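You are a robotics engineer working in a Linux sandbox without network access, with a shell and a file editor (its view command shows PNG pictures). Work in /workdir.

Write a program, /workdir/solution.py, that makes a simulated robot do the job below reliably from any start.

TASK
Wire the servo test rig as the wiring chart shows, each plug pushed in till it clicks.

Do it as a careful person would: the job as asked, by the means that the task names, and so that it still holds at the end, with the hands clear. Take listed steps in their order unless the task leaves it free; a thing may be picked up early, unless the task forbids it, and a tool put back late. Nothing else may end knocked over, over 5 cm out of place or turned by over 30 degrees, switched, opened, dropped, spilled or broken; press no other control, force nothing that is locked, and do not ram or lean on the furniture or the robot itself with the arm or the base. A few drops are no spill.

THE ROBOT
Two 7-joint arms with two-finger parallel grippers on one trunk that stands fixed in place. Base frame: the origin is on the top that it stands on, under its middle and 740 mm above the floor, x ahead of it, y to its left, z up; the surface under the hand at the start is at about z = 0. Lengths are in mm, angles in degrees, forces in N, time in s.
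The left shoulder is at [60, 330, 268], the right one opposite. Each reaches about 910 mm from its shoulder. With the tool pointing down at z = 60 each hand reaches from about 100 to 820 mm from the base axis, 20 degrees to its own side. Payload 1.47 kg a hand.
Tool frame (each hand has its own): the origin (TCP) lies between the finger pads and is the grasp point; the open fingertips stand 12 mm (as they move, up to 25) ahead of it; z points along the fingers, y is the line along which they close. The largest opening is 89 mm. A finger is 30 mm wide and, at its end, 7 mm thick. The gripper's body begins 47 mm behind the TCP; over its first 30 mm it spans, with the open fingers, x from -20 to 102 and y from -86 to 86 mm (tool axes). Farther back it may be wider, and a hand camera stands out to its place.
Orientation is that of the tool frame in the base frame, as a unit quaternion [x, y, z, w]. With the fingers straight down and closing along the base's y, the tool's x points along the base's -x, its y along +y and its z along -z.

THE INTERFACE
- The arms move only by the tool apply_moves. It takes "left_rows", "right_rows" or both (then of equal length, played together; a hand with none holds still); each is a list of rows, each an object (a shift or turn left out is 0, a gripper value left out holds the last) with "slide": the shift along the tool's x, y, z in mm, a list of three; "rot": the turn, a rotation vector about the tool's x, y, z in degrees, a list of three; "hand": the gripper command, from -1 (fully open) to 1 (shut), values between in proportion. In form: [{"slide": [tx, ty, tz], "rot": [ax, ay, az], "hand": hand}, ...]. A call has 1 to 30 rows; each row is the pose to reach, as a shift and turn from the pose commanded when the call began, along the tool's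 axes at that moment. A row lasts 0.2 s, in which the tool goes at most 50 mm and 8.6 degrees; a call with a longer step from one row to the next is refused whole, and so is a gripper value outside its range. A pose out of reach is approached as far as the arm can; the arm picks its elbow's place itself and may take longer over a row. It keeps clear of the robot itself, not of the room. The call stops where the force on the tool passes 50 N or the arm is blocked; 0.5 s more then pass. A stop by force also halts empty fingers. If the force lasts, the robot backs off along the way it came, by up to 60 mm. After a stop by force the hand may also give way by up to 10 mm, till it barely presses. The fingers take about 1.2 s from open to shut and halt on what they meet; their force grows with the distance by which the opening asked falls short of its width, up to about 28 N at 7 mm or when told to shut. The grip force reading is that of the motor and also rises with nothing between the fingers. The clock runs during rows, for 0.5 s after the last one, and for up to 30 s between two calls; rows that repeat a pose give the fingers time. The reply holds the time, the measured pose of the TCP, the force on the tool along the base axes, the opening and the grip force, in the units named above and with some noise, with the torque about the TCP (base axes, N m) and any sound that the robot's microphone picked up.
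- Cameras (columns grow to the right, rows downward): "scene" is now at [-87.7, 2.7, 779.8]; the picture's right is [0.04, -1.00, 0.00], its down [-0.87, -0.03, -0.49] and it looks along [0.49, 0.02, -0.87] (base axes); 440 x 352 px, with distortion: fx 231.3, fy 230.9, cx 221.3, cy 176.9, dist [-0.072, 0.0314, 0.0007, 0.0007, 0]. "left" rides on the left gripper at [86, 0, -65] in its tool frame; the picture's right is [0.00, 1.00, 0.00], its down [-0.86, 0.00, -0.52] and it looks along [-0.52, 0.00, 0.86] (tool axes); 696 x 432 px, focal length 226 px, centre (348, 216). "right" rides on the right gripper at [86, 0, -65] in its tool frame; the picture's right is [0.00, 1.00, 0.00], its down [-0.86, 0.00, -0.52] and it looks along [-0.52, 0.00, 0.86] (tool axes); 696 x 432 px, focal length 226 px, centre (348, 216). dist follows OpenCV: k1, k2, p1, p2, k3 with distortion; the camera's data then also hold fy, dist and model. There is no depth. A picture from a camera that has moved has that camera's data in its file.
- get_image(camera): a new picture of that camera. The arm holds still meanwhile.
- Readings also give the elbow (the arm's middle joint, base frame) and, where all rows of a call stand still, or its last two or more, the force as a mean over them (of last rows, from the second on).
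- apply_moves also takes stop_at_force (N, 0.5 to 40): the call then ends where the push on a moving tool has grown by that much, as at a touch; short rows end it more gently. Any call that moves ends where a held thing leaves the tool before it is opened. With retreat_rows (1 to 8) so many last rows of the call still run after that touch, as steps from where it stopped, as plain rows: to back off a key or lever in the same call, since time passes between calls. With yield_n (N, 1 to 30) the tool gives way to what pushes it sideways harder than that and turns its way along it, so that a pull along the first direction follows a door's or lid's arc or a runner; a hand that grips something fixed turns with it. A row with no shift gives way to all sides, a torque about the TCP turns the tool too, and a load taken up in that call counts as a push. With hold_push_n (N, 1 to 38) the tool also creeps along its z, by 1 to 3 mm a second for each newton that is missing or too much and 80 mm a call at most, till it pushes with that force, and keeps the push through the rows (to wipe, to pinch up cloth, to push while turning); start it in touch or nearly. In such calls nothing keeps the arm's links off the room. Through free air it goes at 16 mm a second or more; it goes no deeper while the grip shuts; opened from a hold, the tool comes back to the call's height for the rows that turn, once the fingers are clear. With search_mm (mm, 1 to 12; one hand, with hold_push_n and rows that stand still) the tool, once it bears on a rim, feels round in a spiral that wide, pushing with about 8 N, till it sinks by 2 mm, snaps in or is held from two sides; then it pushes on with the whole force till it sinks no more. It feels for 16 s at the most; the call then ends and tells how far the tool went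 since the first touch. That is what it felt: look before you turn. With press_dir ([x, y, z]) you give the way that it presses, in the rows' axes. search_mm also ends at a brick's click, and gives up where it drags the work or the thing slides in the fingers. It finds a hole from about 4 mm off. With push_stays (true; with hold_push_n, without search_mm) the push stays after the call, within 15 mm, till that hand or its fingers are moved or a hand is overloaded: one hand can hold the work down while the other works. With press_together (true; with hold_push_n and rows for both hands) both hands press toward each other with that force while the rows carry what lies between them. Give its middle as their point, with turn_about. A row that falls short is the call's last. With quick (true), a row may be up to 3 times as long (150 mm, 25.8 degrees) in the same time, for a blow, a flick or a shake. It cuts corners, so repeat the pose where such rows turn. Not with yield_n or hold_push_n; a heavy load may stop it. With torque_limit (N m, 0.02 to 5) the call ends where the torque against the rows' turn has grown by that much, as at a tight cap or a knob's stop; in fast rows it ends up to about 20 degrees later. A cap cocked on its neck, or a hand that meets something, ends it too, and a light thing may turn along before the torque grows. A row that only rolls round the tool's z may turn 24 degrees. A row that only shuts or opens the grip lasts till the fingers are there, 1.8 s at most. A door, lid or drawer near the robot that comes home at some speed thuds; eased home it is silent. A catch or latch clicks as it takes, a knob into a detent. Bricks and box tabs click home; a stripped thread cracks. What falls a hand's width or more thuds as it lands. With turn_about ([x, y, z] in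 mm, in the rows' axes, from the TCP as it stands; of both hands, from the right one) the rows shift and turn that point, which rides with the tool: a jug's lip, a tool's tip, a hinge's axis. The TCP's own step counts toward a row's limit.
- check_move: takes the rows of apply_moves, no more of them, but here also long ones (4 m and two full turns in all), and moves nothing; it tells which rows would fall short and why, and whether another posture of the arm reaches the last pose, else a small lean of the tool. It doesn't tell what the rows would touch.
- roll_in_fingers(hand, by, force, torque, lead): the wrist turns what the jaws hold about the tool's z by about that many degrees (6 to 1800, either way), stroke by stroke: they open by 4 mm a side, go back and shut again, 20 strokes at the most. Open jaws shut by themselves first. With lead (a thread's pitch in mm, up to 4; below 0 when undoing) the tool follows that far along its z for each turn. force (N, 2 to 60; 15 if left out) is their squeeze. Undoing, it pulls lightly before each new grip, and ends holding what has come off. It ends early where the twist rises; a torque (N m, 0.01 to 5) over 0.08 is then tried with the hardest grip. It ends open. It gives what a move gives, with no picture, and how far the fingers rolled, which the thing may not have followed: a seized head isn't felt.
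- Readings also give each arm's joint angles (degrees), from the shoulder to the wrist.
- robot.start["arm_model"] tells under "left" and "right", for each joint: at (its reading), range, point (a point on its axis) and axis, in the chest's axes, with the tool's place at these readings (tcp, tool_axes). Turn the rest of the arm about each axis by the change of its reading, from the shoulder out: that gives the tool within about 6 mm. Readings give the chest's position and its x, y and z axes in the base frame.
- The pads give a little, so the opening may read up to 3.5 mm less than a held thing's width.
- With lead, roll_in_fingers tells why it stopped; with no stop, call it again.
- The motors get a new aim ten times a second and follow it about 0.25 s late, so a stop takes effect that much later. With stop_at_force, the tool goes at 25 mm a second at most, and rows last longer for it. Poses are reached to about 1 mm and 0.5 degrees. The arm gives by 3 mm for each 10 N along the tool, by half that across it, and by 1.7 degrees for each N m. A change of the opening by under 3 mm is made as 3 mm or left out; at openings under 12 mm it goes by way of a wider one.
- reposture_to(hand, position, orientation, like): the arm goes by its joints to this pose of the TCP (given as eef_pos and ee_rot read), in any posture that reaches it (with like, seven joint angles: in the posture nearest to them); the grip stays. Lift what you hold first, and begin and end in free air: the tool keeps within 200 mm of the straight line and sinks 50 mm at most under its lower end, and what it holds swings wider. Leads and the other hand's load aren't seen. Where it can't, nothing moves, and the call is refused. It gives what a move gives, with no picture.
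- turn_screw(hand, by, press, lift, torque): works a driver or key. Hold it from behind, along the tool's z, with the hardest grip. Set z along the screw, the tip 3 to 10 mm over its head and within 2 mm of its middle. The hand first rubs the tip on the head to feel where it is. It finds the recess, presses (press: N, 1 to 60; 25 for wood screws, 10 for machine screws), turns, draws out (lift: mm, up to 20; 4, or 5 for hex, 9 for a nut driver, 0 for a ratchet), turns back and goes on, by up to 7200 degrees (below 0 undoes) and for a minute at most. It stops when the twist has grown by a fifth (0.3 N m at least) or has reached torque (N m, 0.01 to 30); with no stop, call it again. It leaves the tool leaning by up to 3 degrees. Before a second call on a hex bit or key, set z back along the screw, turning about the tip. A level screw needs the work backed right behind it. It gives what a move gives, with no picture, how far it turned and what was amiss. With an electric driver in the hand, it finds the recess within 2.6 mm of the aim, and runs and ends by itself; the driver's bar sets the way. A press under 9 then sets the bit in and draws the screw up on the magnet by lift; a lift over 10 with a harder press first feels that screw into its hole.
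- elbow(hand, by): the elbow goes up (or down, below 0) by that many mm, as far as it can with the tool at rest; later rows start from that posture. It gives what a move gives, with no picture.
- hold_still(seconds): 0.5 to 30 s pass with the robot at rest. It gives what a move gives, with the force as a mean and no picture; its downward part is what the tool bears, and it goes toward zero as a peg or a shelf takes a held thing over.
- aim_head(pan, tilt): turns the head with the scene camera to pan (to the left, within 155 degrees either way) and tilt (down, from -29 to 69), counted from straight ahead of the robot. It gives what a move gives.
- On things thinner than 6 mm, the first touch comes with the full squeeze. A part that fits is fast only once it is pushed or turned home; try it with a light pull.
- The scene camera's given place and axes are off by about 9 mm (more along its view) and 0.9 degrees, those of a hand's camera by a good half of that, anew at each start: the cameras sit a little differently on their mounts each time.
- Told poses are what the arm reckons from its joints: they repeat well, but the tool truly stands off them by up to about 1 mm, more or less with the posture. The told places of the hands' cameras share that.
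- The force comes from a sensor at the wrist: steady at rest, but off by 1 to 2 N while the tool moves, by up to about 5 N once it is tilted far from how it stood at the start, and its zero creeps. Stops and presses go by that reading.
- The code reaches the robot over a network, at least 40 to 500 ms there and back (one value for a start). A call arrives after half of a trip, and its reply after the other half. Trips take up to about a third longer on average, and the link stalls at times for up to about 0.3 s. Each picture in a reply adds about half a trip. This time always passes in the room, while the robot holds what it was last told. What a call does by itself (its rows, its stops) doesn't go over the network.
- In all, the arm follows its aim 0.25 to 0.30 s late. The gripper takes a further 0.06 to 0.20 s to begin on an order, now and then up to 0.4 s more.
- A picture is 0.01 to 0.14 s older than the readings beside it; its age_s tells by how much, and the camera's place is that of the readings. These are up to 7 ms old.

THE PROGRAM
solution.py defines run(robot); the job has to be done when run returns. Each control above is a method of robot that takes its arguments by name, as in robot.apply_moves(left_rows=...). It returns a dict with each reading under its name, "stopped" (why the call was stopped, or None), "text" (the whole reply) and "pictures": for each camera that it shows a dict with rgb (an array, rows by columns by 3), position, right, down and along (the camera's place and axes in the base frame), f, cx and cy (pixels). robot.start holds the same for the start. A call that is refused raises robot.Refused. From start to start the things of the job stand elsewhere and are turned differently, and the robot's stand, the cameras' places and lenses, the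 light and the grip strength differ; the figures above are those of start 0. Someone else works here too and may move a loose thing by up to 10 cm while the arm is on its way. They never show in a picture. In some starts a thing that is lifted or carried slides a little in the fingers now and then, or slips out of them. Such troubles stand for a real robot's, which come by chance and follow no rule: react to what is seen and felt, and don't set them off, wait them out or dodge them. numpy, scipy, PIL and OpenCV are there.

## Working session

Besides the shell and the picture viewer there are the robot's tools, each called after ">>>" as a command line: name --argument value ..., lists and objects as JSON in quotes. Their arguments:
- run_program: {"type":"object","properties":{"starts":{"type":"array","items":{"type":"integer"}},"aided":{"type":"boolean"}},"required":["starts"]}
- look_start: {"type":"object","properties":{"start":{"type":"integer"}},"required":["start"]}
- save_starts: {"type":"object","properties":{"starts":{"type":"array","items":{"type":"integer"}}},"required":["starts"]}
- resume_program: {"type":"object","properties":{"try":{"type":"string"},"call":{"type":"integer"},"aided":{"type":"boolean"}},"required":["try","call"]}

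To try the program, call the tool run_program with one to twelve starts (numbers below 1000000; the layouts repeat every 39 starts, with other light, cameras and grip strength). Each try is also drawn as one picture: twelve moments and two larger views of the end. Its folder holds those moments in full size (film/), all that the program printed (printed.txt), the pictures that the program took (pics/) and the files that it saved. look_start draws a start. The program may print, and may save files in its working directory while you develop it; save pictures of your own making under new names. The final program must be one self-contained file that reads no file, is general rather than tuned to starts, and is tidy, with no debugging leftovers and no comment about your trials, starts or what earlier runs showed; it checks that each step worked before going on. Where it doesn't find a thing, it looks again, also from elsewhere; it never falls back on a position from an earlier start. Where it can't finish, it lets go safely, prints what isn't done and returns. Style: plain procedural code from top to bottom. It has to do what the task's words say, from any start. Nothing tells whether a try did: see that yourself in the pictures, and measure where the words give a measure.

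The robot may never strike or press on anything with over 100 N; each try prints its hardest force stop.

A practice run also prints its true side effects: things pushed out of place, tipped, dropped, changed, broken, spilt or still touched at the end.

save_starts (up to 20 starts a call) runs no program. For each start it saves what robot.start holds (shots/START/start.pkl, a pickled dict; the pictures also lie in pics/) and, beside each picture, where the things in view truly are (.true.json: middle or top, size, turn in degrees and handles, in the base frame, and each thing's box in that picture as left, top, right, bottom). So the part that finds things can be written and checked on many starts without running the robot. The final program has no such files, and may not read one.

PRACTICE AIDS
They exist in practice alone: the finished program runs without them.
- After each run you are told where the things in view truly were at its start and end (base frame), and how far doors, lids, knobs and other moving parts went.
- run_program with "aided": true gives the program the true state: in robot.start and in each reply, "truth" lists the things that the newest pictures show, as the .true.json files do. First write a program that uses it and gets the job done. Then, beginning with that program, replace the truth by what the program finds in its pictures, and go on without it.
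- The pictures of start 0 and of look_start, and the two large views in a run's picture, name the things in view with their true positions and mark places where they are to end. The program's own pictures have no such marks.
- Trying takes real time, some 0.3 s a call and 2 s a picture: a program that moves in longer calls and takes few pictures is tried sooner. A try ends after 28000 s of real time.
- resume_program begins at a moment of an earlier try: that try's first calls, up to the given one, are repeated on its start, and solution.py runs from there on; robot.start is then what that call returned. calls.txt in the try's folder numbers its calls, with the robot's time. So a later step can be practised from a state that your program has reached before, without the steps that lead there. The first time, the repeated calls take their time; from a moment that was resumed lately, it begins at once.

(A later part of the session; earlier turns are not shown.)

```bash
cd /workdir && cat src/10_head.py src/20_move.py src/50_handle.py
```

```text
"""Wire the servo test rig as its chart shows.

The program finds the rig, calibrates both hand cameras on its sockets, maps the leads, lays aside
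those that would end up under a plugged one, and then plugs the leads in the order of the chart.
Lengths are in mm and angles in degrees, in the robot's base frame.
"""
from itertools import product

import cv2
import numpy as np
from scipy.interpolate import interp1d
from scipy.ndimage import map_coordinates, uniform_filter1d
from scipy.optimize import least_squares
from scipy.spatial.distance import cdist
from scipy.spatial.transform import Rotation

# The rig: each socket's place to the left of the rig's middle, and the colour of its lead.
SOCKETS = {
    "battery OUT": (278.0, "red"),
    "stop IN": (194.0, "red"),
    "stop OUT": (146.0, "red"),
    "controller POWER": (73.0, "red"),
    "controller CAMERA": (23.0, "black"),
    "controller BUS": (-27.0, "yellow"),
    "camera USB": (-101.0, "black"),
    "shoulder IN": (-168.0, "yellow"),
    "shoulder OUT": (-212.0, "yellow"),
    "elbow IN": (-285.0, "yellow"),
}
CHART = [
    ("battery OUT", "stop IN"),
    ("stop OUT", "controller POWER"),
    ("controller CAMERA", "camera USB"),
    ("controller BUS", "shoulder IN"),
    ("shoulder OUT", "elbow IN"),
]
SOCKET_HEIGHT = 36.0
HOLE = {"red": (3.05, None), "black": (6.4, 2.6), "yellow": (6.2, 4.4)}  # radius, or half width and height

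# The leads.
PLUG_LENGTH, PLUG_WIDTH, PLUG_HEIGHT = 27.0, 16.5, 14.0
BOOT_END = 24.0  # from the middle of a plug's body back to where the bare cable begins
NOSE = {"red": 10.5, "black": 9.5, "yellow": 14.0}
CABLE_LENGTH = 325.0
HANG = 205.0  # from the tool down to the plugs' tips when a lead hangs by its middle
WORST_TRACE = 45.0

HANDS = ("left", "right")
SIDE = {"left": 1, "right": -1}
OTHER = {"left": "right", "right": "left"}
SHOULDER = {"left": np.array([60.0, 330.0]), "right": np.array([60.0, -330.0])}
REACH = 720.0  # of a tool that points down, from the foot of its shoulder
CAMERA_PLACE = np.array([86.0, 0.0, -65.0])
CAMERA_AXES = Rotation.from_euler("zy", [90, -31.1], degrees=True).as_matrix()

RIG_HALF_LENGTH = 315.0
WORK_AREA = (430.0, -715.0)  # the clear part of the table, to the left of the rig's middle
MAP_LEVEL = 3.0
TRAVEL_HEIGHT = 190.0
HOVER_HEIGHT = 110.0
CARRY_HEIGHT = 85.0
TOUCH_HEIGHT = 25.0  # of the tool with the fingertips on the table
GRASP_HEIGHT = 30.0  # of the tool on a plug, with room for a cable under the fingertips
GRASP_BACK = 4.5  # from the middle of the plug's body
SURVEY = (-640, -470, -290, -100, 90, 280)  # the views of the table, to the left of the rig's middle
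HOMES = (240, 20, -230, -495, -630)  # where each line's lead can wait without being in the way of an earlier one
# Views of the sockets: distance from the rig's face, place along it, height, yaw and pitch of the tool.
CALIBRATION_VIEWS = [(95, 80, 170, 0, 0), (95, 220, 170, 0, 0), (50, 220, 110, 0, 30), (55, 200, 110, 25, 20),
                     (55, 220, 65, 0, 0), (55, 70, 65, 0, 0), (55, 110, 110, -25, 20), (50, 60, 110, 0, 30),
                     (95, 20, 120, 0, 0)]

robot = None
state = {}  # the latest readings
heard = []  # the sounds so far
parked = set()  # the hands that are out of the way
tool_angles = {hand: np.zeros(3) for hand in HANDS}  # hand: yaw (counted through full turns), pitch and roll
mounts = {hand: np.zeros(6) for hand in HANDS}  # hand: its camera's shift and turn off the nominal mount
seated = set()  # the sockets whose plug has clicked home
missed = []  # the places where a plug or a cable could not be taken
laid_aside = []  # the lines whose lead has been moved out of the way, once for each time
rigs = {}  # hand: x, y and yaw of the middle of the rig's face, as that hand sees it


class Unfinished(Exception):
    """The job cannot be taken any further."""


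# ---------------------------------------------------------------- geometry


def toward(yaw):
    return np.array([np.cos(np.radians(yaw)), np.sin(np.radians(yaw))])


def yaw_of(vector):
    return np.degrees(np.arctan2(vector[1], vector[0]))


def wrap(angle):
    return (angle + 180) % 360 - 180


def orient(yaw, pitch=0.0, roll=0.0):
    """Tool axes with the fingers down and the camera looking toward yaw."""
    return Rotation.from_euler("ZYX", [yaw, -pitch, roll], degrees=True).as_matrix() @ np.diag([-1.0, 1.0, -1.0])


def by_rig(rig, back, left):
    """The point that lies so far back from the rig's face and so far left of its middle."""
    return rig[:2] - back * toward(rig[2]) + left * toward(rig[2] + 90)


def from_rig(rig, points):
    """How far back from the rig's face and how far left of its middle the points lie."""
    offset = np.asarray(points)[..., :2] - rig[:2]
    return -offset @ toward(rig[2]), offset @ toward(rig[2] + 90)


def socket_place(rig, name):
    return np.r_[by_rig(rig, 0, SOCKETS[name][0]), SOCKET_HEIGHT]


def project(picture, points):
    offset = np.asarray(points, float) - picture["position"]
    depth = np.maximum(offset @ picture["along"], 1.0)
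    x, y = offset @ picture["right"] / depth, offset @ picture["down"] / depth
    if picture.get("dist") is not None:
        k1, k2, p1, p2, k3 = picture["dist"]
        r2 = x * x + y * y
        scale = 1 + r2 * (k1 + r2 * (k2 + r2 * k3))
        x, y = x * scale + 2 * p1 * x * y + p2 * (r2 + 2 * x * x), y * scale + p1 * (r2 + 2 * y * y) + 2 * p2 * x * y
    return np.stack([x * picture["f"] + picture["cx"], y * picture.get("fy", picture["f"]) + picture["cy"]], -1)


def resample(picture, points, image=None):
    """What the picture shows at a grid of points; zero outside it."""
    pixels = project(picture, points).astype(np.float32)
    image = picture["rgb"].astype(np.float32) if image is None else image
    return cv2.remap(image, pixels[..., 0], pixels[..., 1], cv2.INTER_CUBIC)


def plane(origin, row_step, column_step, rows, columns):
    row, column = np.mgrid[:rows, :columns]
    return np.asarray(origin) + row[..., None] * np.asarray(row_step) + column[..., None] * np.asarray(column_step)


def mounted(picture, mount):
    """A hand camera's picture, with the camera placed by the tool's pose and the given mount."""
    axes = picture["tool"] @ Rotation.from_rotvec(mount[3:], degrees=True).as_matrix() @ CAMERA_AXES
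    position = picture["tcp"] + picture["tool"] @ (CAMERA_PLACE + mount[:3])
    return dict(picture, position=position, right=axes[:, 0], down=axes[:, 1], along=axes[:, 2])


def peak(scores):
    """Row and column of the highest score, between the pixels."""
    row, column = np.unravel_index(scores.argmax(), scores.shape)
    if not (0 < row < scores.shape[0] - 1 and 0 < column < scores.shape[1] - 1):
        return None
    cuts = scores[row - 1:row + 2, column], scores[row, column - 1:column + 2]
    return np.array([row, column]) + [0.5 * (a - c) / min(a - 2 * b + c, -1e-9) for a, b, c in cuts]


# ---------------------------------------------------------------- moving the arms


def listen(reply):
    heard.extend(line for line in reply["text"].split("\n") if line.startswith("heard"))
    return reply


def note(reply):
    state.update(listen(reply))
    for hand in HANDS:
        yaw, pitch, roll = Rotation.from_matrix(pose(hand)[1] @ orient(0)).as_euler("ZYX", degrees=True)
        tool_angles[hand] = np.array([tool_angles[hand][0] + wrap(yaw - tool_angles[hand][0]), -pitch, roll])
    return reply


def pose(hand):
    return np.array(state[hand + "_eef_pos"], float), Rotation.from_quat(state[hand + "_ee_rot"]).as_matrix()


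def twist(hand, place, yaw):
    """The tool's turn off pointing away from the shoulder. The last joint runs from 0 to 360 of it."""
    return SIDE[hand] * (yaw - yaw_of(place[:2] - SHOULDER[hand]))


def arm_room(hand, poses):
    """How easily the arm takes these (place, yaw) poses in one go, and the full turns to add to the yaws."""
    options = []
    for turns in (0, 360, -360):
        room = []
        for place, yaw in poses:
            distance, turned = np.linalg.norm(place[:2] - SHOULDER[hand]), twist(hand, place, yaw + turns)
            height = place[2] if len(place) == 3 else TRAVEL_HEIGHT
            room += [turned + 40, 384 - turned - 2 * max(0, 240 - distance), distance - 185, (REACH - np.hypot(distance, height + 15)) / 3,
                     np.linalg.norm(place[:2] - SHOULDER[OTHER[hand]]) - 210,
                     np.linalg.norm(place[:2] - 105 * toward(yaw) - SHOULDER[OTHER[hand]]) - 160]
        options.append((min(room), turns))
    return max(options, key=lambda option: option[0])


def rows_through(hand, poses):
    position, axes = pose(hand)
    return [{"slide": (axes.T @ (p[:3] - position)).tolist(),
             "rot": Rotation.from_matrix(axes.T @ orient(*p[3:])).as_rotvec(degrees=True).tolist()} for p in poses]


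def steps_along(hand, way, step, turn):
    """Cut a way of (x, y, z, yaw, pitch, roll) points into short steps; angles left out are 0."""
    steps, last = [], np.r_[pose(hand)[0], tool_angles[hand]]
    for point in way:
        point = np.r_[point, np.zeros(6 - len(point))]
        count = np.ceil(max(1, np.linalg.norm((point - last)[:3]) / step, np.linalg.norm((point - last)[3:]) / turn))
        steps += [last + (point - last) * k / count for k in np.arange(1, count + 1)]
        last = point
    return steps


def follow(hand, steps, **options):
    """Play the steps as the rows of one call. True if the tool came to the last one."""
    reply = note(robot.apply_moves(**{hand + "_rows": rows_through(hand, steps)}, **options))
    miss = np.r_[pose(hand)[0], tool_angles[hand]] - steps[-1]
    return not reply["stopped"] and np.linalg.norm(miss[:3]) < 6 and np.linalg.norm(miss[3:]) < 4


def glide(hand, way, step=35.0, **options):
    """Move the tool along straight lines through the points. True if it came to the last one."""
    steps = steps_along(hand, way, step, 7.5)
    steps.append(steps[-1])
    return all(follow(hand, steps[first:first + 20], **options) for first in range(0, len(steps), 20))


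def sweep(hand, way):
    """Like glide, with round corners and a gentle start and stop, so that a hanging lead does not swing."""
    steps = np.array([np.r_[pose(hand)[0], tool_angles[hand]]] + steps_along(hand, way, 5.0, 0.9))
    steps = uniform_filter1d(np.pad(steps, ((5, 5), (0, 0)), "edge"), 11, axis=0, mode="nearest")
    ease = (1 - np.cos(np.linspace(0, np.pi, 31)[1:])) / 2
    marks = np.linspace(0, len(steps) - 1, len(steps) // 180 + 2)
    return all(follow(hand, interp1d(np.arange(len(steps)), steps, axis=0)(first + ease * (last - first)))
               for first, last in zip(marks, marks[1:]))


def rise(hand, height=HOVER_HEIGHT):
    glide(hand, [[*pose(hand)[0][:2], height, *tool_angles[hand]]])


def can_follow(hand, way):
    steps = steps_along(hand, way, 200.0, 30.0)
    return "fall short" not in robot.check_move(**{hand + "_rows": rows_through(hand, steps[:30])})["text"]


def reposture(hand, position, yaw):
    """Move by the joints. The elbow stays up; near the shoulder it leans outward, so that the tool can come down."""
    bearing = -SIDE[hand] * yaw_of(position[:2] - SHOULDER[hand])
    lean = 30 * (np.linalg.norm(position[:2] - SHOULDER[hand]) < 240)
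    like = [bearing + 0.6 * lean, -10, -lean, 130, 0, 60, twist(hand, position, yaw) - 180 + 0.6 * lean]
    try:
        note(robot.reposture_to(hand=hand, position=[float(v) for v in position], like=[float(v) for v in like],
                                orientation=Rotation.from_matrix(orient(yaw)).as_quat().tolist()))
    except robot.Refused:
        return False
    tool_angles[hand][0] = yaw + wrap(tool_angles[hand][0] - yaw)
    return np.linalg.norm(pose(hand)[0] - position) < 6


def travel(hand, place, height, yaw):
    """Take the empty hand over a place, well above the table and with the elbow up."""
    if OTHER[hand] not in parked:
        park(OTHER[hand])
    parked.discard(hand)
    return hop(hand, place, height, yaw)


def hop(hand, place, height, yaw):
    """Swing the arm round its shoulder to over a place, then set the tool's turn and height."""
    if pose(hand)[0][2] < TRAVEL_HEIGHT - 20:
        rise(hand, TRAVEL_HEIGHT)
    start, goal = pose(hand)[0], np.r_[place[:2], max(height, TRAVEL_HEIGHT)]
    turned = twist(hand, goal, yaw)
    first, last = ([np.linalg.norm(point[:2] - SHOULDER[hand]), yaw_of(point[:2] - SHOULDER[hand]), point[2], np.clip(angle, 25, 335)]
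                   for point, angle in ((start, state[hand + "_joint angles"][6] + 180), (goal, turned)))
    for distance, bearing, level, angle in np.linspace(first, last, 2 + int(np.linalg.norm(goal - start) / 300))[1:]:
        arrived = reposture(hand, np.r_[SHOULDER[hand] + distance * toward(bearing), level], bearing + SIDE[hand] * angle)
    if not arrived or (last[3] == turned and height == goal[2]):
        return arrived
    return glide(hand, [[*goal, yaw], [*goal[:2], height, yaw]])


def park(hand):
    place = SHOULDER[hand] + 290 * toward(SIDE[hand] * 50)
    hop(hand, place, 300, SIDE[hand] * 110)
    parked.add(hand)


def fingers(hand, opening):
    """Open or shut the fingers, and tell the width that they come to."""
    if opening == 0 or abs(state[hand + "_gripper_width"] - opening) > 3:
        note(robot.apply_moves(**{hand + "_rows": [{"hand": 1 - opening / 44.5}]}))
    return state[hand + "_gripper_width"]


def look(hand):
    note(robot.hold_still(seconds=0.5))
    picture = listen(robot.get_image(camera=hand))["pictures"][hand]
    u, _, v = np.linalg.svd(np.stack([picture["right"], picture["down"], picture["along"]], 1))
    picture = dict(picture, tool=u @ v @ CAMERA_AXES.T, tcp=pose(hand)[0], opening=state[hand + "_gripper_width"])
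    return mounted(picture, mounts[hand])


# ---------------------------------------------------------------- handling the leads


def off_rig(points):
    """How far the nearest of the points lies in front of the rig or beyond its ends."""
    back, left = from_rig(rigs["right"], points)
    return np.maximum(back, abs(left) - RIG_HALF_LENGTH).min()


def rig_clearance(place, yaw):
    """The gap between the rig and the gripper's body when the fingers are down on the table."""
    return off_rig([place + ahead * toward(yaw) + side * half * toward(yaw + 90)
                    for ahead, half in ((20, 62), (20, 30), (-20, 62), (-105, 45)) for side in (-1, 1)])


def finger_clearance(place, yaw, obstacles):
    """The gap between the obstacles and the fingers when they come down round a cable."""
    offsets = obstacles - place
    return np.maximum(abs(offsets @ toward(yaw)) - 17, abs(offsets @ toward(yaw + 90)) - 16).min()


def misses_at(place):
    return sum(np.linalg.norm(place - miss) < 12 for miss in missed)


def lower(hand, place, yaw, height):
    """Bring the open fingers down to this height or gently onto the table, unless they meet something on the way."""
    brisk = max(height, TOUCH_HEIGHT + 3)
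    if glide(hand, [[*place, height + 50, yaw]]) and glide(hand, [[*place, brisk, yaw]], step=20, stop_at_force=5) and brisk > height:
        glide(hand, [[*place, height, yaw]], step=0.7, stop_at_force=4)
    return np.linalg.norm(pose(hand)[0][:2] - place) < 4 and pose(hand)[0][2] < max(height, TOUCH_HEIGHT) + 1.8


def rest_shape(apex, heading):
    """Points and directions along a relaxed lead, 5 mm apart, from the nose of its left plug to that of the right."""
    directions = heading + 270 + np.clip(np.arange(-42, 43) * 7.2, -90, 90)
    points = np.cumsum(5 * toward(directions).T, axis=0)
    return points - points[42] + apex, directions


def laying_arc(goal, heading, hang):
    """The tool's way down with a hanging lead. It keeps the lead taut, so that the plugs trail and fall flat."""
    arc = [(1.03, 1.37), (1.02, 0.95), (0.63, 0.93), (0.41, 0.78), (0.17, 0.51), (0.04, 0.3), (0, (TOUCH_HEIGHT + 4) / hang)]
    return np.array([[*(goal + hang * ahead * toward(heading)), hang * height] for ahead, height in arc])


def plugging_room(place, heading, name):
    """For the hand that can best take a plug from here to a socket: its room, the hand and the turns to add to its yaw."""
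    front, place = by_rig(rigs["right"], 50, SOCKETS[name][0]), place - GRASP_BACK * toward(heading)
    options = {hand: arm_room(hand, [(place, heading), (front, 0)]) for hand in HANDS}
    hand = max(HANDS, key=lambda hand: min(options[hand][0], 30) - np.linalg.norm(front - SHOULDER[hand]) / 100)
    return min(options[hand][0], rig_clearance(place, heading) - 3), hand, options[hand][1]


def leading_end(left, names):
    """Which end of a lead lying so far left pulls the other after it on the way to its socket: 0 is the left one."""
    return int(left > np.mean([SOCKETS[name][0] for name in names]))


def spot_margin(apex, heading, obstacles, names):
    """The least room that a lead laid out here has to the obstacles, the rig, the robot and the table's ends.

    If it is to go into the named sockets next, the room that the arm has for that counts too.
    """
    points = rest_shape(apex, heading)[0]
    swept = np.vstack([points, points[[0, -1]] + 25 * toward(heading)])
    backs, lefts = from_rig(rigs["right"], swept)
    margins = [cdist(swept, obstacles).min(), off_rig(swept), backs.min() + 65, lefts.min() - WORK_AREA[1], WORK_AREA[0] - lefts.max() - 15]
    margins += [rig_clearance(points[end], heading) + 25 for end in (0, -1)]
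    margins += [np.linalg.norm(apex - SHOULDER[hand]) - 170 for hand in HANDS]
    if names:
        end = leading_end(lefts.mean(), names)
        margins.append(2 * plugging_room(points[-end] - 25 * toward(heading), heading, names[end])[0])
    return min(margins)


def free_spot(hand, home, obstacles, names):
    """Score, apex and heading of the best clear spot for a lead, as near its home as this hand gets."""
    spots = [(abs(off) / 10 + 15 * (abs(off) > 90) + abs(heading + 5) / 5 + abs(back - 200) / 50, by_rig(rigs["right"], back, home + off), heading)
             for off, back, heading in product(range(-750, 751, 15), range(180, 300, 15), range(-45, 46, 10))]
    best = (-np.inf, None, None)
    for cost, apex, heading in sorted(spots, key=lambda spot: spot[0]):
        if 40 - cost > best[0] and arm_room(hand, [(point, heading + 90) for point in laying_arc(apex, heading, HANG + 50)[::6]])[0] > 3:
            best = max(best, (min(40, spot_margin(apex, heading, obstacles, names)) - cost, apex, heading), key=lambda spot: spot[0])
    return best


def pinch_at(hand, lead, index, yaw):
    """Take a point of the cable between the fingertips. A close look from over it tells how high it is off the table."""
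    fingers(hand, 14)
    table, eye = map_table([look(hand)]), eye_on(lead["table"], lead["cable"][index])
    share, options = cv2.GaussianBlur(table[lead["colour"]], (0, 0), 1.5) / 0.7, []
    for height, offset in product(range(3, 80, 3), np.arange(-8, 8.1, 0.5)):
        piece = eye[:2] + (lead["cable"][index - 2:index + 3] - eye[:2]) * (eye[2] - height) / (eye[2] - MAP_LEVEL)
        piece = np.c_[piece + offset * toward(yaw + 90), [height] * 5]
        match = read_map(table, share, on_map(table["cameras"][0], piece)).mean()
        options.append((match - abs(offset) / 40 - height / 150, match, piece[2]))
    _, match, point = max(options, key=lambda option: option[0])
    say('close', round(float(match), 2), np.round(point - [*lead["cable"][index], 0], 1))
    if match < 0.5:
        return False
    if lower(hand, point[:2], yaw, max(TOUCH_HEIGHT - 2.5, point[2] + 5)) and 0.6 < fingers(hand, 0) < 4.8:
        return True
    let_go(hand, 14)
    return False


def pinch(lead, plans, obstacles):
    """Pinch a lead's cable by the best of several plans.

    A plan gives a hand, a point of the cable, the last part of that point's way, the cable's direction there and a cost.
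    Returns the hand and that way with the tool's yaw, or None.
    """
    cable, options = lead["cable"], []
    for hand, index, way, direction, cost in plans:
        place, along = cable[index], yaw_of(cable[index + 2] - cable[index - 2])
        others = np.vstack([obstacles, np.delete(lead["outline"], np.s_[max(0, index - 8):min(len(cable), index + 9)], axis=0)])
        cost += 200 * max(0, 0.5 - read_map(lead["table"], lead["table"][lead["colour"]], cable[index - 1:index + 2]).mean())
        cost += 35 * misses_at(place) ** 2 + np.interp(finger_clearance(place, along, others), [-4, 0, 6], [120, 18, 0])
        for yaw in (along, wrap(along + 180)):
            last = yaw + wrap(direction - along)
            room, turns = arm_room(hand, [(place, yaw), (np.r_[place, way[0][2]], yaw), (way[0], last), (way[-1], last)])
            if room > 0 and rig_clearance(place, yaw) > 0:
                score = min(room, 15) + 4 * min(rig_clearance(place, yaw) - 5, 0) - cost
                options.append((score, hand, index, yaw + turns, [[*point, last + turns] for point in way]))
    for score, hand, index, yaw, way in sorted(options, key=lambda option: -option[0])[:8]:
        say('pinch', lead["colour"], round(score), hand, index - len(cable) // 2, np.round(cable[index]), round(yaw), np.round(way[-1][:2]), round(way[-1][3]))
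        if travel(hand, cable[index], HOVER_HEIGHT, yaw) and can_follow(hand, [[*cable[index], TOUCH_HEIGHT, yaw]]):
            if pinch_at(hand, lead, index, yaw):
                return hand, way
            missed.append(cable[index])
            break
    return None


def holds_cable(hand):
    return state[hand + "_gripper_width"] > 0.6


def let_go(hand, opening):
    fingers(hand, opening)
    rise(hand, max(HOVER_HEIGHT, pose(hand)[0][2] + 70))


def move_lead(lead, home, obstacles, names):
    """Lift a loose lead by its cable, as near the middle as can be, and lay it out again at its home or on the way there.

    It goes straight up and slowly, so that leads lying across it slide off.
    """
    middle, plans = len(lead["cable"]) // 2, []
    for hand in HANDS:
        score, apex, heading = free_spot(hand, home, obstacles, names)
        say('free', hand, round(score), apex, heading)
        for off in range(-18, 19) if score > -np.inf else ():
            goal = apex - 4 * abs(off) * toward(heading) - 1.5 * off * toward(heading + 90)
            arc = laying_arc([max(goal[0], 140), goal[1]], heading, HANG + 5 * abs(off))
            if off_rig(arc[0]) > 5:
                plans.append((hand, middle + off, arc, heading - 90 + 2.5 * off, off ** 2 / 10 - score))
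    held = pinch(lead, plans, obstacles)
    if held is None:
        return
    hand, down = held
    place, yaw, lane = pose(hand)[0][:2], tool_angles[hand][0], rigs[hand][0] - 140
    across = [[lane, place[1] + np.clip(down[0][1] - place[1], -80, 80), down[0][2], yaw], [lane, *down[0][1:]], down[0]]
    lifted = glide(hand, [[*place, down[0][2], yaw]], step=8)
    if not (lifted and holds_cable(hand) and sweep(hand, across) and holds_cable(hand) and sweep(hand, down[1:])):
        put_down(hand, [lane, pose(hand)[0][1]], tool_angles[hand][0])
    let_go(hand, 20)


def draw_end(lead, fixed, name, back):
    """Draw the loose end of a lead that sits in the socket fixed to a clear place in front of the socket name."""
    rig, cable = rigs["right"], lead["cable"]
    side = np.sign(SOCKETS[name][0] - SOCKETS[fixed][0])
    points, directions = rest_shape(by_rig(rig, back, SOCKETS[name][0] - 30 * side), rig[2])
    points, directions = (points[9:], directions[9:]) if side > 0 else (points[:-9][::-1], directions[:-9][::-1] + 180)
    anchor, plans = by_rig(rig, 40, SOCKETS[fixed][0]), []
    for hand, index in product(HANDS, range(5, len(cable) - 22, 2)):
        reach = points[index] - anchor
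        goal = anchor + reach * min(1, 0.85 * (CABLE_LENGTH - 5 * index) / np.linalg.norm(reach))
        plans.append((hand, index, np.array([[*goal, CARRY_HEIGHT - 15], [*goal, TOUCH_HEIGHT + 6]]), directions[index], index))
    held = pinch(lead, plans, anchor[None])
    if held is not None:
        hand, way = held
        rise(hand, CARRY_HEIGHT)
        sweep(hand, way)
        let_go(hand, 20)


def grasp(hand, plug, yaw):
    """Take a plug from above by its sides, after a close look at it. True if the fingers have it and nothing else."""
    if not travel(hand, plug["place"] - GRASP_BACK * toward(yaw), HOVER_HEIGHT, yaw):
        return False
    fingers(hand, 28)
    close = [other for other in find_plugs(map_table([look(hand)]), plug["colour"])
             if np.linalg.norm(other["place"] - plug["place"]) < 16 and abs(wrap(other["heading"] - yaw)) < 30]
    if not close:
        return False
    yaw += wrap(close[0]["heading"] - yaw)
    if lower(hand, close[0]["place"] - GRASP_BACK * toward(yaw), yaw, GRASP_HEIGHT) and 12 < fingers(hand, 0) < 18.6:
        return True
    let_go(hand, 28)
    return False


def holds_plug(hand):
    return state[hand + "_gripper_width"] > 12


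def before_socket(hand, name, gap, yaw, pitch, above=0):
    """The tool's pose that has the tip of the held plug so far in front of a socket."""
    left, colour = SOCKETS[name]
    tip = np.array([-(GRASP_BACK + PLUG_LENGTH / 2 + NOSE[colour]), 0, GRASP_HEIGHT - PLUG_HEIGHT / 2])
    return [*(np.r_[by_rig(rigs[hand], gap, left), SOCKET_HEIGHT + above] - orient(yaw, pitch) @ tip), yaw, pitch]


def carry(hand, name, yaw):
    """Lift the held plug and take it over the other leads to the front of a socket.

    Where the last joint would be near its end, turning too far and back leans the elbow and frees that joint.
    """
    place, held_yaw = pose(hand)[0][:2], tool_angles[hand][0]
    front = np.array(before_socket(hand, name, 28, yaw, 0)[:2])
    inward = place + min(20, np.linalg.norm(front - place)) * toward(yaw_of(front - place))
    turned = twist(hand, front, yaw)
    extra = SIDE[hand] * np.clip(turned - np.clip(turned, 25, 335), -20, min(20, 398 - turned))
    way = [[*place, 45, held_yaw], [*inward, CARRY_HEIGHT, held_yaw], [min(inward[0], front[0]), inward[1], CARRY_HEIGHT, held_yaw],
           [*front, CARRY_HEIGHT, yaw + extra], [*front, CARRY_HEIGHT, yaw]]
    return glide(hand, way, step=25) and holds_plug(hand)


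def press(hand, yaw):
    """Push the held plug toward the rig, feeling for the hole. True if it clicks."""
    sounds = len(heard)
    note(robot.apply_moves(**{hand + "_rows": [{}] * 5}, hold_push_n=22, search_mm=4,
                           press_dir=(pose(hand)[1].T @ [*toward(yaw), 0]).tolist()))
    return any("snap" in sound for sound in heard[sounds:])


def push_in(hand, name, yaw):
    """Push the held plug in till it clicks. The push tips the hand forward, so it begins leaning back."""
    for pitch in (5, 1, 10):
        way = [before_socket(hand, name, gap, yaw, pitch, above) for gap, above in ((20, 6), (10, 0), (4, 0))]
        if not (glide(hand, way[:1], step=15) and holds_plug(hand)):  # DEV
            return False  # DEV
        look(hand)  # DEV
        if not (glide(hand, way, step=15) and holds_plug(hand)):
            return False
        if press(hand, yaw):
            return True
        glide(hand, [[*(pose(hand)[0] - [*(22 * toward(yaw)), 0]), *tool_angles[hand]]], step=8)
    return False


def put_down(hand, place, yaw):
    """Set what the fingers still hold down on the table."""
    if holds_cable(hand):
        rise(hand, max(CARRY_HEIGHT, pose(hand)[0][2]))
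        glide(hand, [[*place, pose(hand)[0][2], yaw]])
        glide(hand, [[*place, GRASP_HEIGHT + 3, yaw]], step=20, stop_at_force=4)


def on_its_side(hand, plug):
    """Whether the held plug was taken by its broad faces and won't go in like that. The red ones have round tips."""
    return plug["colour"] != "red" and state[hand + "_gripper_width"] < (PLUG_WIDTH + PLUG_HEIGHT) / 2


def roll_over(hand, plug, place, yaw, roll):
    """Tip a plug that was taken lying on its side onto a broad face at this place, and take it again. True if it is held."""
    along = orient(yaw, 0, roll)[:, 2]
    tipped = np.r_[place, 17.5] - (GRASP_HEIGHT - PLUG_WIDTH / 2) * along
    rise(hand, CARRY_HEIGHT)
    if glide(hand, [[*place, CARRY_HEIGHT, yaw], [*tipped[:2], CARRY_HEIGHT, yaw, 0, roll], [*tipped[:2], tipped[2] + 8, yaw, 0, roll]], step=25):
        glide(hand, [[*tipped, yaw, 0, roll]], step=1, stop_at_force=4)
    fingers(hand, PLUG_HEIGHT + 6)
    glide(hand, [[*(pose(hand)[0] - 40 * along), *tool_angles[hand]]], step=5)
    glide(hand, [[*pose(hand)[0][:2], HOVER_HEIGHT, *tool_angles[hand]], [*place, HOVER_HEIGHT, yaw]])
    return grasp(hand, dict(plug, place=place + GRASP_BACK * toward(yaw)), yaw)
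```

>>> run_program --starts '[1146,1112,1113,1116,1117,1118,1119,1120]'

```text
start 1146: the program ran to its end; ended at 1198 s after 687 calls; force stops 0; side effects: none; picture: runs/040_start1146/film.png
truly, at the start (base frame, mm): power lead middle [247.0, -12.0, 4.0]; power plug middle [353.0, -20.0, 7.0], turned -115.0 degrees; power plug middle [318.0, -92.0, 7.0], turned -116.0 degrees; bus lead middle [229.0, 69.0, 5.0]; bus plug middle [327.0, 119.0, 7.0], turned -85.0 degrees; bus plug middle [332.0, 40.0, 8.0], turned -83.0 degrees; camera lead middle [260.0, -331.0, 4.0]; camera plug middle [346.0, -289.0, 8.0], turned -92.0 degrees; camera plug middle [371.0, -360.0, 7.0], turned -84.0 degrees; power lead middle [207.0, 123.0, 3.0]; power plug middle [307.0, 163.0, 7.0], turned -90.0 degrees; power plug middle [306.0, 83.0, 7.0], turned -89.0 degrees; bus lead middle [255.0, -239.0, 5.0]; bus plug middle [342.0, -160.0, 7.0], turned -67.0 degrees; bus plug middle [353.0, -239.0, 7.0], turned -63.0 degrees; wiring chart middle [623.0, -49.0, 133.0], turned -88.0 degrees
truly, at the end (base frame, mm): power lead middle [331.0, 60.0, 24.0]; power plug middle [429.0, 23.0, 36.0], turned 90.0 degrees; power plug middle [429.0, 96.0, 36.0], turned 90.0 degrees; bus lead middle [334.0, -146.0, 21.0]; bus plug middle [430.0, -77.0, 36.0], turned -90.0 degrees; bus plug middle [430.0, -218.0, 36.0], turned -90.0 degrees; camera lead middle [334.0, -91.0, 19.0]; camera plug middle [429.0, -27.0, 36.0], turned -90.0 degrees; camera plug middle [428.0, -151.0, 36.0], turned -90.0 degrees; power lead middle [332.0, 186.0, 19.0]; power plug middle [429.0, 228.0, 36.0], turned -90.0 degrees; power plug middle [429.0, 144.0, 36.0], turned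 -90.0 degrees; bus lead middle [332.0, -296.0, 20.0]; bus plug middle [430.0, -262.0, 36.0], turned -90.0 degrees; bus plug middle [430.0, -335.0, 36.0], turned -90.0 degrees; spare wheel middle [360.0, -820.0, 13.0], turned 40.0 degrees
All ten plugs have clicked home.

start 1112: the program ran to its end; ended at 337 s after 204 calls; force stops 0; side effects: none; picture: runs/040_start1112/film.png
truly, at the start (base frame, mm): power lead middle [297.0, 76.0, 5.0]; power plug middle [400.0, 101.0, 7.0], turned -99.0 degrees; power plug middle [387.0, 22.0, 7.0], turned -99.0 degrees; bus lead middle [264.0, 169.0, 3.0]; bus plug middle [357.0, 225.0, 7.0], turned -82.0 degrees; bus plug middle [370.0, 146.0, 7.0], turned -80.0 degrees; camera lead middle [277.0, -264.0, 3.0]; camera plug middle [340.0, -178.0, 7.0], turned -59.0 degrees; camera plug middle [382.0, -247.0, 7.0], turned -59.0 degrees; power lead middle [170.0, 207.0, 4.0]; power plug middle [253.0, 275.0, 7.0], turned -73.0 degrees; power plug middle [276.0, 199.0, 8.0], turned -73.0 degrees; bus lead middle [176.0, 53.0, 3.0]; bus plug middle [285.0, 49.0, 7.0], turned -114.0 degrees; bus plug middle [253.0, -24.0, 7.0], turned -114.0 degrees; wiring chart middle [632.0, 58.0, 133.0], turned -90.0 degrees
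truly, at the end (base frame, mm): power lead middle [253.0, 80.0, 3.0]; power plug middle [360.0, 105.0, 7.0], turned -95.0 degrees; power plug middle [340.0, 31.0, 7.0], turned -97.0 degrees; bus lead middle [302.0, -438.0, 3.0]; bus plug middle [395.0, -379.0, 7.0], turned -85.0 degrees; bus plug middle [408.0, -483.0, 7.0], turned -88.0 degrees; camera lead middle [277.0, -264.0, 3.0]; camera plug middle [340.0, -178.0, 7.0], turned -59.0 degrees; camera plug middle [382.0, -247.0, 7.0], turned -59.0 degrees; power lead middle [164.0, 220.0, 32.0]; power plug middle [248.0, 285.0, 9.0], turned 144.0 degrees; power plug middle [251.0, 210.0, 14.0], turned -9.0 degrees; bus lead middle [302.0, -566.0, 3.0]; bus plug middle [405.0, -526.0, 7.0], turned -95.0 degrees; bus plug middle [399.0, -623.0, 7.0], turned -95.0 degrees; spare wheel middle [360.0, -720.0, 13.0], turned 40.0 degrees
^^^^^^^^^^^^^^^^^^^^^^
  File "solution.py", line 1009, in lay_out
    move_lead(leads[line], HOMES[line] + shift, np.vstack([*others, *loops, *SHOULDER.values()]), names)
    ~~~~~~~~~^^^^^^^^^^^^^^^^^^^^^^^^^^^^^^^^^^^^^^^^^^^^^^^^^^^^^^^^^^^^^^^^^^^^^^^^^^^^^^^^^^^^^^^^^^^
  File "solution.py", line 876, in move_lead
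    held = pinch(lead, plans, obstacles)
  File "solution.py", line 833, in pinch
    place, along = cable[index], yaw_of(cable[index + 2] - cable[index - 2])
                                        ~~~~~^^^^^^^^^^^
IndexError: index 37 is out of bounds for axis 0 with size 37

start 1113: the program ran to its end; ended at 1055 s after 518 calls; force stops 0; side effects: none; picture: runs/040_start1113/film.png
truly, at the start (base frame, mm): power lead middle [281.0, -11.0, 3.0]; power plug middle [368.0, 51.0, 7.0], turned -76.0 degrees; power plug middle [387.0, -27.0, 7.0], turned -76.0 degrees; bus lead middle [287.0, 128.0, 4.0]; bus plug middle [388.0, 170.0, 7.0], turned -88.0 degrees; bus plug middle [388.0, 90.0, 7.0], turned -90.0 degrees; camera lead middle [280.0, -232.0, 3.0]; camera plug middle [386.0, -227.0, 7.0], turned -110.0 degrees; camera plug middle [359.0, -303.0, 7.0], turned -110.0 degrees; power lead middle [283.0, 220.0, 3.0]; power plug middle [347.0, 306.0, 7.0], turned -57.0 degrees; power plug middle [388.0, 239.0, 7.0], turned -59.0 degrees; bus lead middle [291.0, -114.0, 3.0]; bus plug middle [396.0, -85.0, 7.0], turned -96.0 degrees; bus plug middle [387.0, -164.0, 7.0], turned -96.0 degrees; wiring chart middle [625.0, 0.0, 133.0], turned -90.0 degrees
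truly, at the end (base frame, mm): power lead middle [332.0, 110.0, 19.0]; power plug middle [429.0, 146.0, 36.0], turned -90.0 degrees; power plug middle [429.0, 73.0, 36.0], turned -90.0 degrees; bus lead middle [334.0, -97.0, 21.0]; bus plug middle [430.0, -27.0, 36.0], turned -90.0 degrees; bus plug middle [430.0, -168.0, 36.0], turned -90.0 degrees; camera lead middle [334.0, -39.0, 18.0]; camera plug middle [429.0, 23.0, 36.0], turned -90.0 degrees; camera plug middle [429.0, -101.0, 36.0], turned -90.0 degrees; power lead middle [332.0, 236.0, 19.0]; power plug middle [429.0, 278.0, 36.0], turned -90.0 degrees; power plug middle [429.0, 194.0, 36.0], turned -90.0 degrees; bus lead middle [332.0, -248.0, 19.0]; bus plug middle [430.0, -212.0, 36.0], turned -90.0 degrees; bus plug middle [430.0, -285.0, 36.0], turned -90.0 degrees; spare wheel middle [360.0, -770.0, 13.0], turned 40.0 degrees
All ten plugs have clicked home.

start 1116: the program ran to its end; ended at 1068 s after 522 calls; force stops 0; side effects: none; picture: runs/040_start1116/film.png
truly, at the start (base frame, mm): power lead middle [250.0, 124.0, 3.0]; power plug middle [357.0, 127.0, 7.0], turned -110.0 degrees; power plug middle [329.0, 52.0, 7.0], turned -110.0 degrees; bus lead middle [296.0, 212.0, 3.0]; bus plug middle [393.0, 261.0, 7.0], turned -85.0 degrees; bus plug middle [400.0, 182.0, 7.0], turned -85.0 degrees; camera lead middle [277.0, -132.0, 3.0]; camera plug middle [383.0, -150.0, 7.0], turned -121.0 degrees; camera plug middle [341.0, -218.0, 7.0], turned -121.0 degrees; power lead middle [288.0, 435.0, 3.0]; power plug middle [394.0, 453.0, 7.0], turned -102.0 degrees; power plug middle [376.0, 375.0, 7.0], turned -102.0 degrees; bus lead middle [283.0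, -31.0, 3.0]; bus plug middle [388.0, -7.0, 7.0], turned -99.0 degrees; bus plug middle [376.0, -86.0, 7.0], turned -99.0 degrees; wiring chart middle [625.0, 100.0, 133.0], turned -90.0 degrees
truly, at the end (base frame, mm): power lead middle [332.0, 210.0, 19.0]; power plug middle [429.0, 246.0, 36.0], turned -90.0 degrees; power plug middle [429.0, 173.0, 36.0], turned -90.0 degrees; bus lead middle [334.0, 3.0, 21.0]; bus plug middle [430.0, 73.0, 36.0], turned -90.0 degrees; bus plug middle [430.0, -68.0, 36.0], turned -90.0 degrees; camera lead middle [334.0, 61.0, 18.0]; camera plug middle [428.0, 123.0, 36.0], turned -90.0 degrees; camera plug middle [429.0, -1.0, 36.0], turned -90.0 degrees; power lead middle [332.0, 336.0, 19.0]; power plug middle [429.0, 378.0, 36.0], turned -90.0 degrees; power plug middle [429.0, 294.0, 36.0], turned -90.0 degrees; bus lead middle [332.0, -148.0, 18.0]; bus plug middle [430.0, -112.0, 36.0], turned -90.0 degrees; bus plug middle [430.0, -185.0, 36.0], turned -90.0 degrees; spare wheel middle [360.0, -670.0, 13.0], turned 40.0 degrees
All ten plugs have clicked home.

start 1117: the program ran to its end; ended at 1013 s after 521 calls; force stops 0; side effects: none; picture: runs/040_start1117/film.png
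truly, at the start (base frame, mm): power lead middle [241.0, 31.0, 3.0]; power plug middle [348.0, 30.0, 7.0], turned -113.0 degrees; power plug middle [317.0, -44.0, 7.0], turned -113.0 degrees; bus lead middle [256.0, 139.0, 3.0]; bus plug middle [357.0, 179.0, 7.0], turned -90.0 degrees; bus plug middle [357.0, 99.0, 7.0], turned -90.0 degrees; camera lead middle [244.0, -198.0, 4.0]; camera plug middle [346.0, -229.0, 7.0], turned -126.0 degrees; camera plug middle [297.0, -291.0, 7.0], turned -131.0 degrees; power lead middle [288.0, 240.0, 3.0]; power plug middle [356.0, 322.0, 7.0], turned -62.0 degrees; power plug middle [394.0, 252.0, 7.0], turned -62.0 degrees; bus lead middle [232.0, -137.0, 4.0]; bus plug middle [329.0, -91.0, 7.0], turned -85.0 degrees; bus plug middle [336.0, -169.0, 7.0], turned -88.0 degrees; wiring chart middle [626.0, -5.0, 133.0], turned -92.0 degrees
truly, at the end (base frame, mm): power lead middle [331.0, 111.0, 19.0]; power plug middle [428.0, 146.0, 36.0], turned -91.0 degrees; power plug middle [429.0, 73.0, 36.0], turned -90.0 degrees; bus lead middle [334.0, -97.0, 21.0]; bus plug middle [430.0, -27.0, 36.0], turned -90.0 degrees; camera lead middle [334.0, -40.0, 21.0]; camera plug middle [428.0, -101.0, 36.0], turned 90.0 degrees; camera plug middle [428.0, 23.0, 36.0], turned 90.0 degrees; power lead middle [332.0, 236.0, 19.0]; power plug middle [429.0, 278.0, 36.0], turned -90.0 degrees; power plug middle [429.0, 194.0, 37.0], turned -90.0 degrees; bus lead middle [332.0, -248.0, 19.0]; bus plug middle [430.0, -285.0, 36.0], turned -90.0 degrees; spare wheel middle [360.0, -770.0, 13.0], turned 40.0 degrees; spare wheel middle [450.0, -800.0, 13.0], turned 0.0 degrees; boxed servo middle [555.0, -705.0, 23.0], turned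 -95.0 degrees
All ten plugs have clicked home.

start 1118: the program ran to its end; ended at 1010 s after 530 calls; force stops 1, the hardest at 50 N; side effects: none; picture: runs/040_start1118/film.png
truly, at the start (base frame, mm): power lead middle [249.0, 74.0, 4.0]; power plug middle [353.0, 84.0, 7.0], turned -111.0 degrees; power plug middle [334.0, 5.0, 7.0], turned -109.0 degrees; bus lead middle [246.0, 160.0, 3.0]; bus plug middle [337.0, 225.0, 7.0], turned -74.0 degrees; bus plug middle [350.0, 148.0, 7.0], turned -72.0 degrees; camera lead middle [193.0, -184.0, 3.0]; camera plug middle [298.0, -168.0, 7.0], turned -103.0 degrees; camera plug middle [279.0, -246.0, 7.0], turned -104.0 degrees; power lead middle [258.0, 332.0, 3.0]; power plug middle [355.0, 377.0, 7.0], turned -88.0 degrees; power plug middle [359.0, 297.0, 7.0], turned -88.0 degrees; bus lead middle [276.0, -107.0, 3.0]; bus plug middle [371.0, -53.0, 7.0], turned -82.0 degrees; bus plug middle [382.0, -132.0, 7.0], turned -82.0 degrees; wiring chart middle [625.0, 50.0, 133.0], turned -90.0 degrees
truly, at the end (base frame, mm): power lead middle [332.0, 160.0, 19.0]; power plug middle [429.0, 196.0, 36.0], turned -90.0 degrees; power plug middle [429.0, 123.0, 36.0], turned -90.0 degrees; bus lead middle [334.0, -47.0, 20.0]; bus plug middle [430.0, 23.0, 36.0], turned -90.0 degrees; bus plug middle [430.0, -118.0, 36.0], turned -90.0 degrees; camera lead middle [333.0, 11.0, 18.0]; camera plug middle [429.0, 73.0, 36.0], turned -90.0 degrees; camera plug middle [428.0, -51.0, 36.0], turned -90.0 degrees; power lead middle [332.0, 286.0, 18.0]; power plug middle [429.0, 328.0, 36.0], turned -90.0 degrees; power plug middle [429.0, 244.0, 36.0], turned -90.0 degrees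; bus lead middle [332.0, -198.0, 19.0]; bus plug middle [430.0, -162.0, 36.0], turned -90.0 degrees; bus plug middle [430.0, -235.0, 36.0], turned -90.0 degrees; spare wheel middle [360.0, -720.0, 13.0], turned 40.0 degrees
All ten plugs have clicked home.

start 1119: the program ran to its end; ended at 889 s after 523 calls; force stops 1, the hardest at 67 N; side effects: none; picture: runs/040_start1119/film.png
truly, at the start (base frame, mm): power lead middle [263.0, -38.0, 3.0]; power plug middle [365.0, -5.0, 7.0], turned -94.0 degrees; power plug middle [359.0, -84.0, 7.0], turned -94.0 degrees; bus lead middle [262.0, 62.0, 3.0]; bus plug middle [349.0, 127.0, 7.0], turned -75.0 degrees; bus plug middle [370.0, 49.0, 7.0], turned -75.0 degrees; camera lead middle [289.0, -377.0, 3.0]; camera plug middle [354.0, -293.0, 7.0], turned -60.0 degrees; camera plug middle [395.0, -362.0, 7.0], turned -60.0 degrees; power lead middle [259.0, 215.0, 3.0]; power plug middle [340.0, 285.0, 7.0], turned -71.0 degrees; power plug middle [366.0, 209.0, 7.0], turned -71.0 degrees; bus lead middle [298.0, -160.0, 3.0]; bus plug middle [399.0, -121.0, 7.0], turned -91.0 degrees; bus plug middle [399.0, -201.0, 7.0], turned -91.0 degrees; wiring chart middle [624.0, -52.0, 133.0], turned -91.0 degrees
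truly, at the end (base frame, mm): power lead middle [331.0, 61.0, 19.0]; power plug middle [429.0, 96.0, 36.0], turned -90.0 degrees; power plug middle [428.0, 23.0, 36.0], turned -91.0 degrees; bus lead middle [334.0, -147.0, 21.0]; bus plug middle [430.0, -77.0, 36.0], turned -90.0 degrees; bus plug middle [430.0, -218.0, 36.0], turned -90.0 degrees; camera lead middle [333.0, -89.0, 19.0]; camera plug middle [428.0, -27.0, 36.0], turned -90.0 degrees; camera plug middle [429.0, -151.0, 36.0], turned -90.0 degrees; power lead middle [332.0, 186.0, 19.0]; power plug middle [429.0, 228.0, 36.0], turned -90.0 degrees; power plug middle [429.0, 144.0, 36.0], turned -90.0 degrees; bus lead middle [332.0, -298.0, 19.0]; bus plug middle [431.0, -262.0, 36.0], turned -90.0 degrees; bus plug middle [430.0, -335.0, 36.0], turned -90.0 degrees; spare wheel middle [360.0, -820.0, 13.0], turned 40.0 degrees
All ten plugs have clicked home.

start 1120: the program ran to its end; ended at 1072 s after 584 calls; force stops 0; side effects: none; picture: runs/040_start1120/film.png
truly, at the start (base frame, mm): power lead middle [242.0, 10.0, 3.0]; power plug middle [345.0, 37.0, 7.0], turned -97.0 degrees; power plug middle [335.0, -42.0, 7.0], turned -97.0 degrees; bus lead middle [267.0, 134.0, 3.0]; bus plug middle [371.0, 163.0, 7.0], turned -97.0 degrees; bus plug middle [362.0, 83.0, 7.0], turned -97.0 degrees; camera lead middle [268.0, -216.0, 4.0]; camera plug middle [376.0, -220.0, 8.0], turned -110.0 degrees; camera plug middle [342.0, -291.0, 7.0], turned -115.0 degrees; power lead middle [214.0, 237.0, 3.0]; power plug middle [311.0, 283.0, 7.0], turned -87.0 degrees; power plug middle [315.0, 203.0, 7.0], turned -87.0 degrees; bus lead middle [288.0, -156.0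, 4.0]; bus plug middle [375.0, -86.0, 7.0], turned -70.0 degrees; bus plug middle [391.0, -159.0, 7.0], turned -69.0 degrees; wiring chart middle [625.0, 0.0, 133.0], turned -90.0 degrees
truly, at the end (base frame, mm): power lead middle [332.0, 110.0, 19.0]; power plug middle [429.0, 146.0, 36.0], turned -90.0 degrees; power plug middle [429.0, 73.0, 36.0], turned -91.0 degrees; bus lead middle [334.0, -97.0, 21.0]; bus plug middle [430.0, -27.0, 36.0], turned -90.0 degrees; bus plug middle [430.0, -168.0, 36.0], turned -90.0 degrees; camera lead middle [333.0, -39.0, 18.0]; camera plug middle [429.0, 23.0, 36.0], turned -90.0 degrees; camera plug middle [428.0, -101.0, 36.0], turned -90.0 degrees; power lead middle [332.0, 236.0, 19.0]; power plug middle [429.0, 278.0, 36.0], turned -90.0 degrees; power plug middle [429.0, 194.0, 36.0], turned -90.0 degrees; bus lead middle [275.0, -614.0, 3.0]; bus plug middle [390.0, -600.0, 7.0], turned -106.0 degrees; bus plug middle [345.0, -704.0, 7.0], turned -111.0 degrees; spare wheel middle [360.0, -770.0, 13.0], turned 40.0 degrees
solution.py:835: RuntimeWarning: Mean of empty slice.
  cost += 200 * max(0, 0.5 - read_map(lead["table"], lead["table"][lead["colour"]], cable[index - 1:index + 2]).mean())
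  ret = ret.dtype.type(ret / rcount)
^^^^^^^^^^^^^^^^^^^^^^
  File "solution.py", line 1009, in lay_out
    move_lead(leads[line], HOMES[line] + shift, np.vstack([*others, *loops, *SHOULDER.values()]), names)
    ~~~~~~~~~^^^^^^^^^^^^^^^^^^^^^^^^^^^^^^^^^^^^^^^^^^^^^^^^^^^^^^^^^^^^^^^^^^^^^^^^^^^^^^^^^^^^^^^^^^^
  File "solution.py", line 876, in move_lead
    held = pinch(lead, plans, obstacles)
  File "solution.py", line 833, in pinch
    place, along = cable[index], yaw_of(cable[index + 2] - cable[index - 2])
                                        ~~~~~^^^^^^^^^^^
IndexError: index 37 is out of bounds for axis 0 with size 37
```

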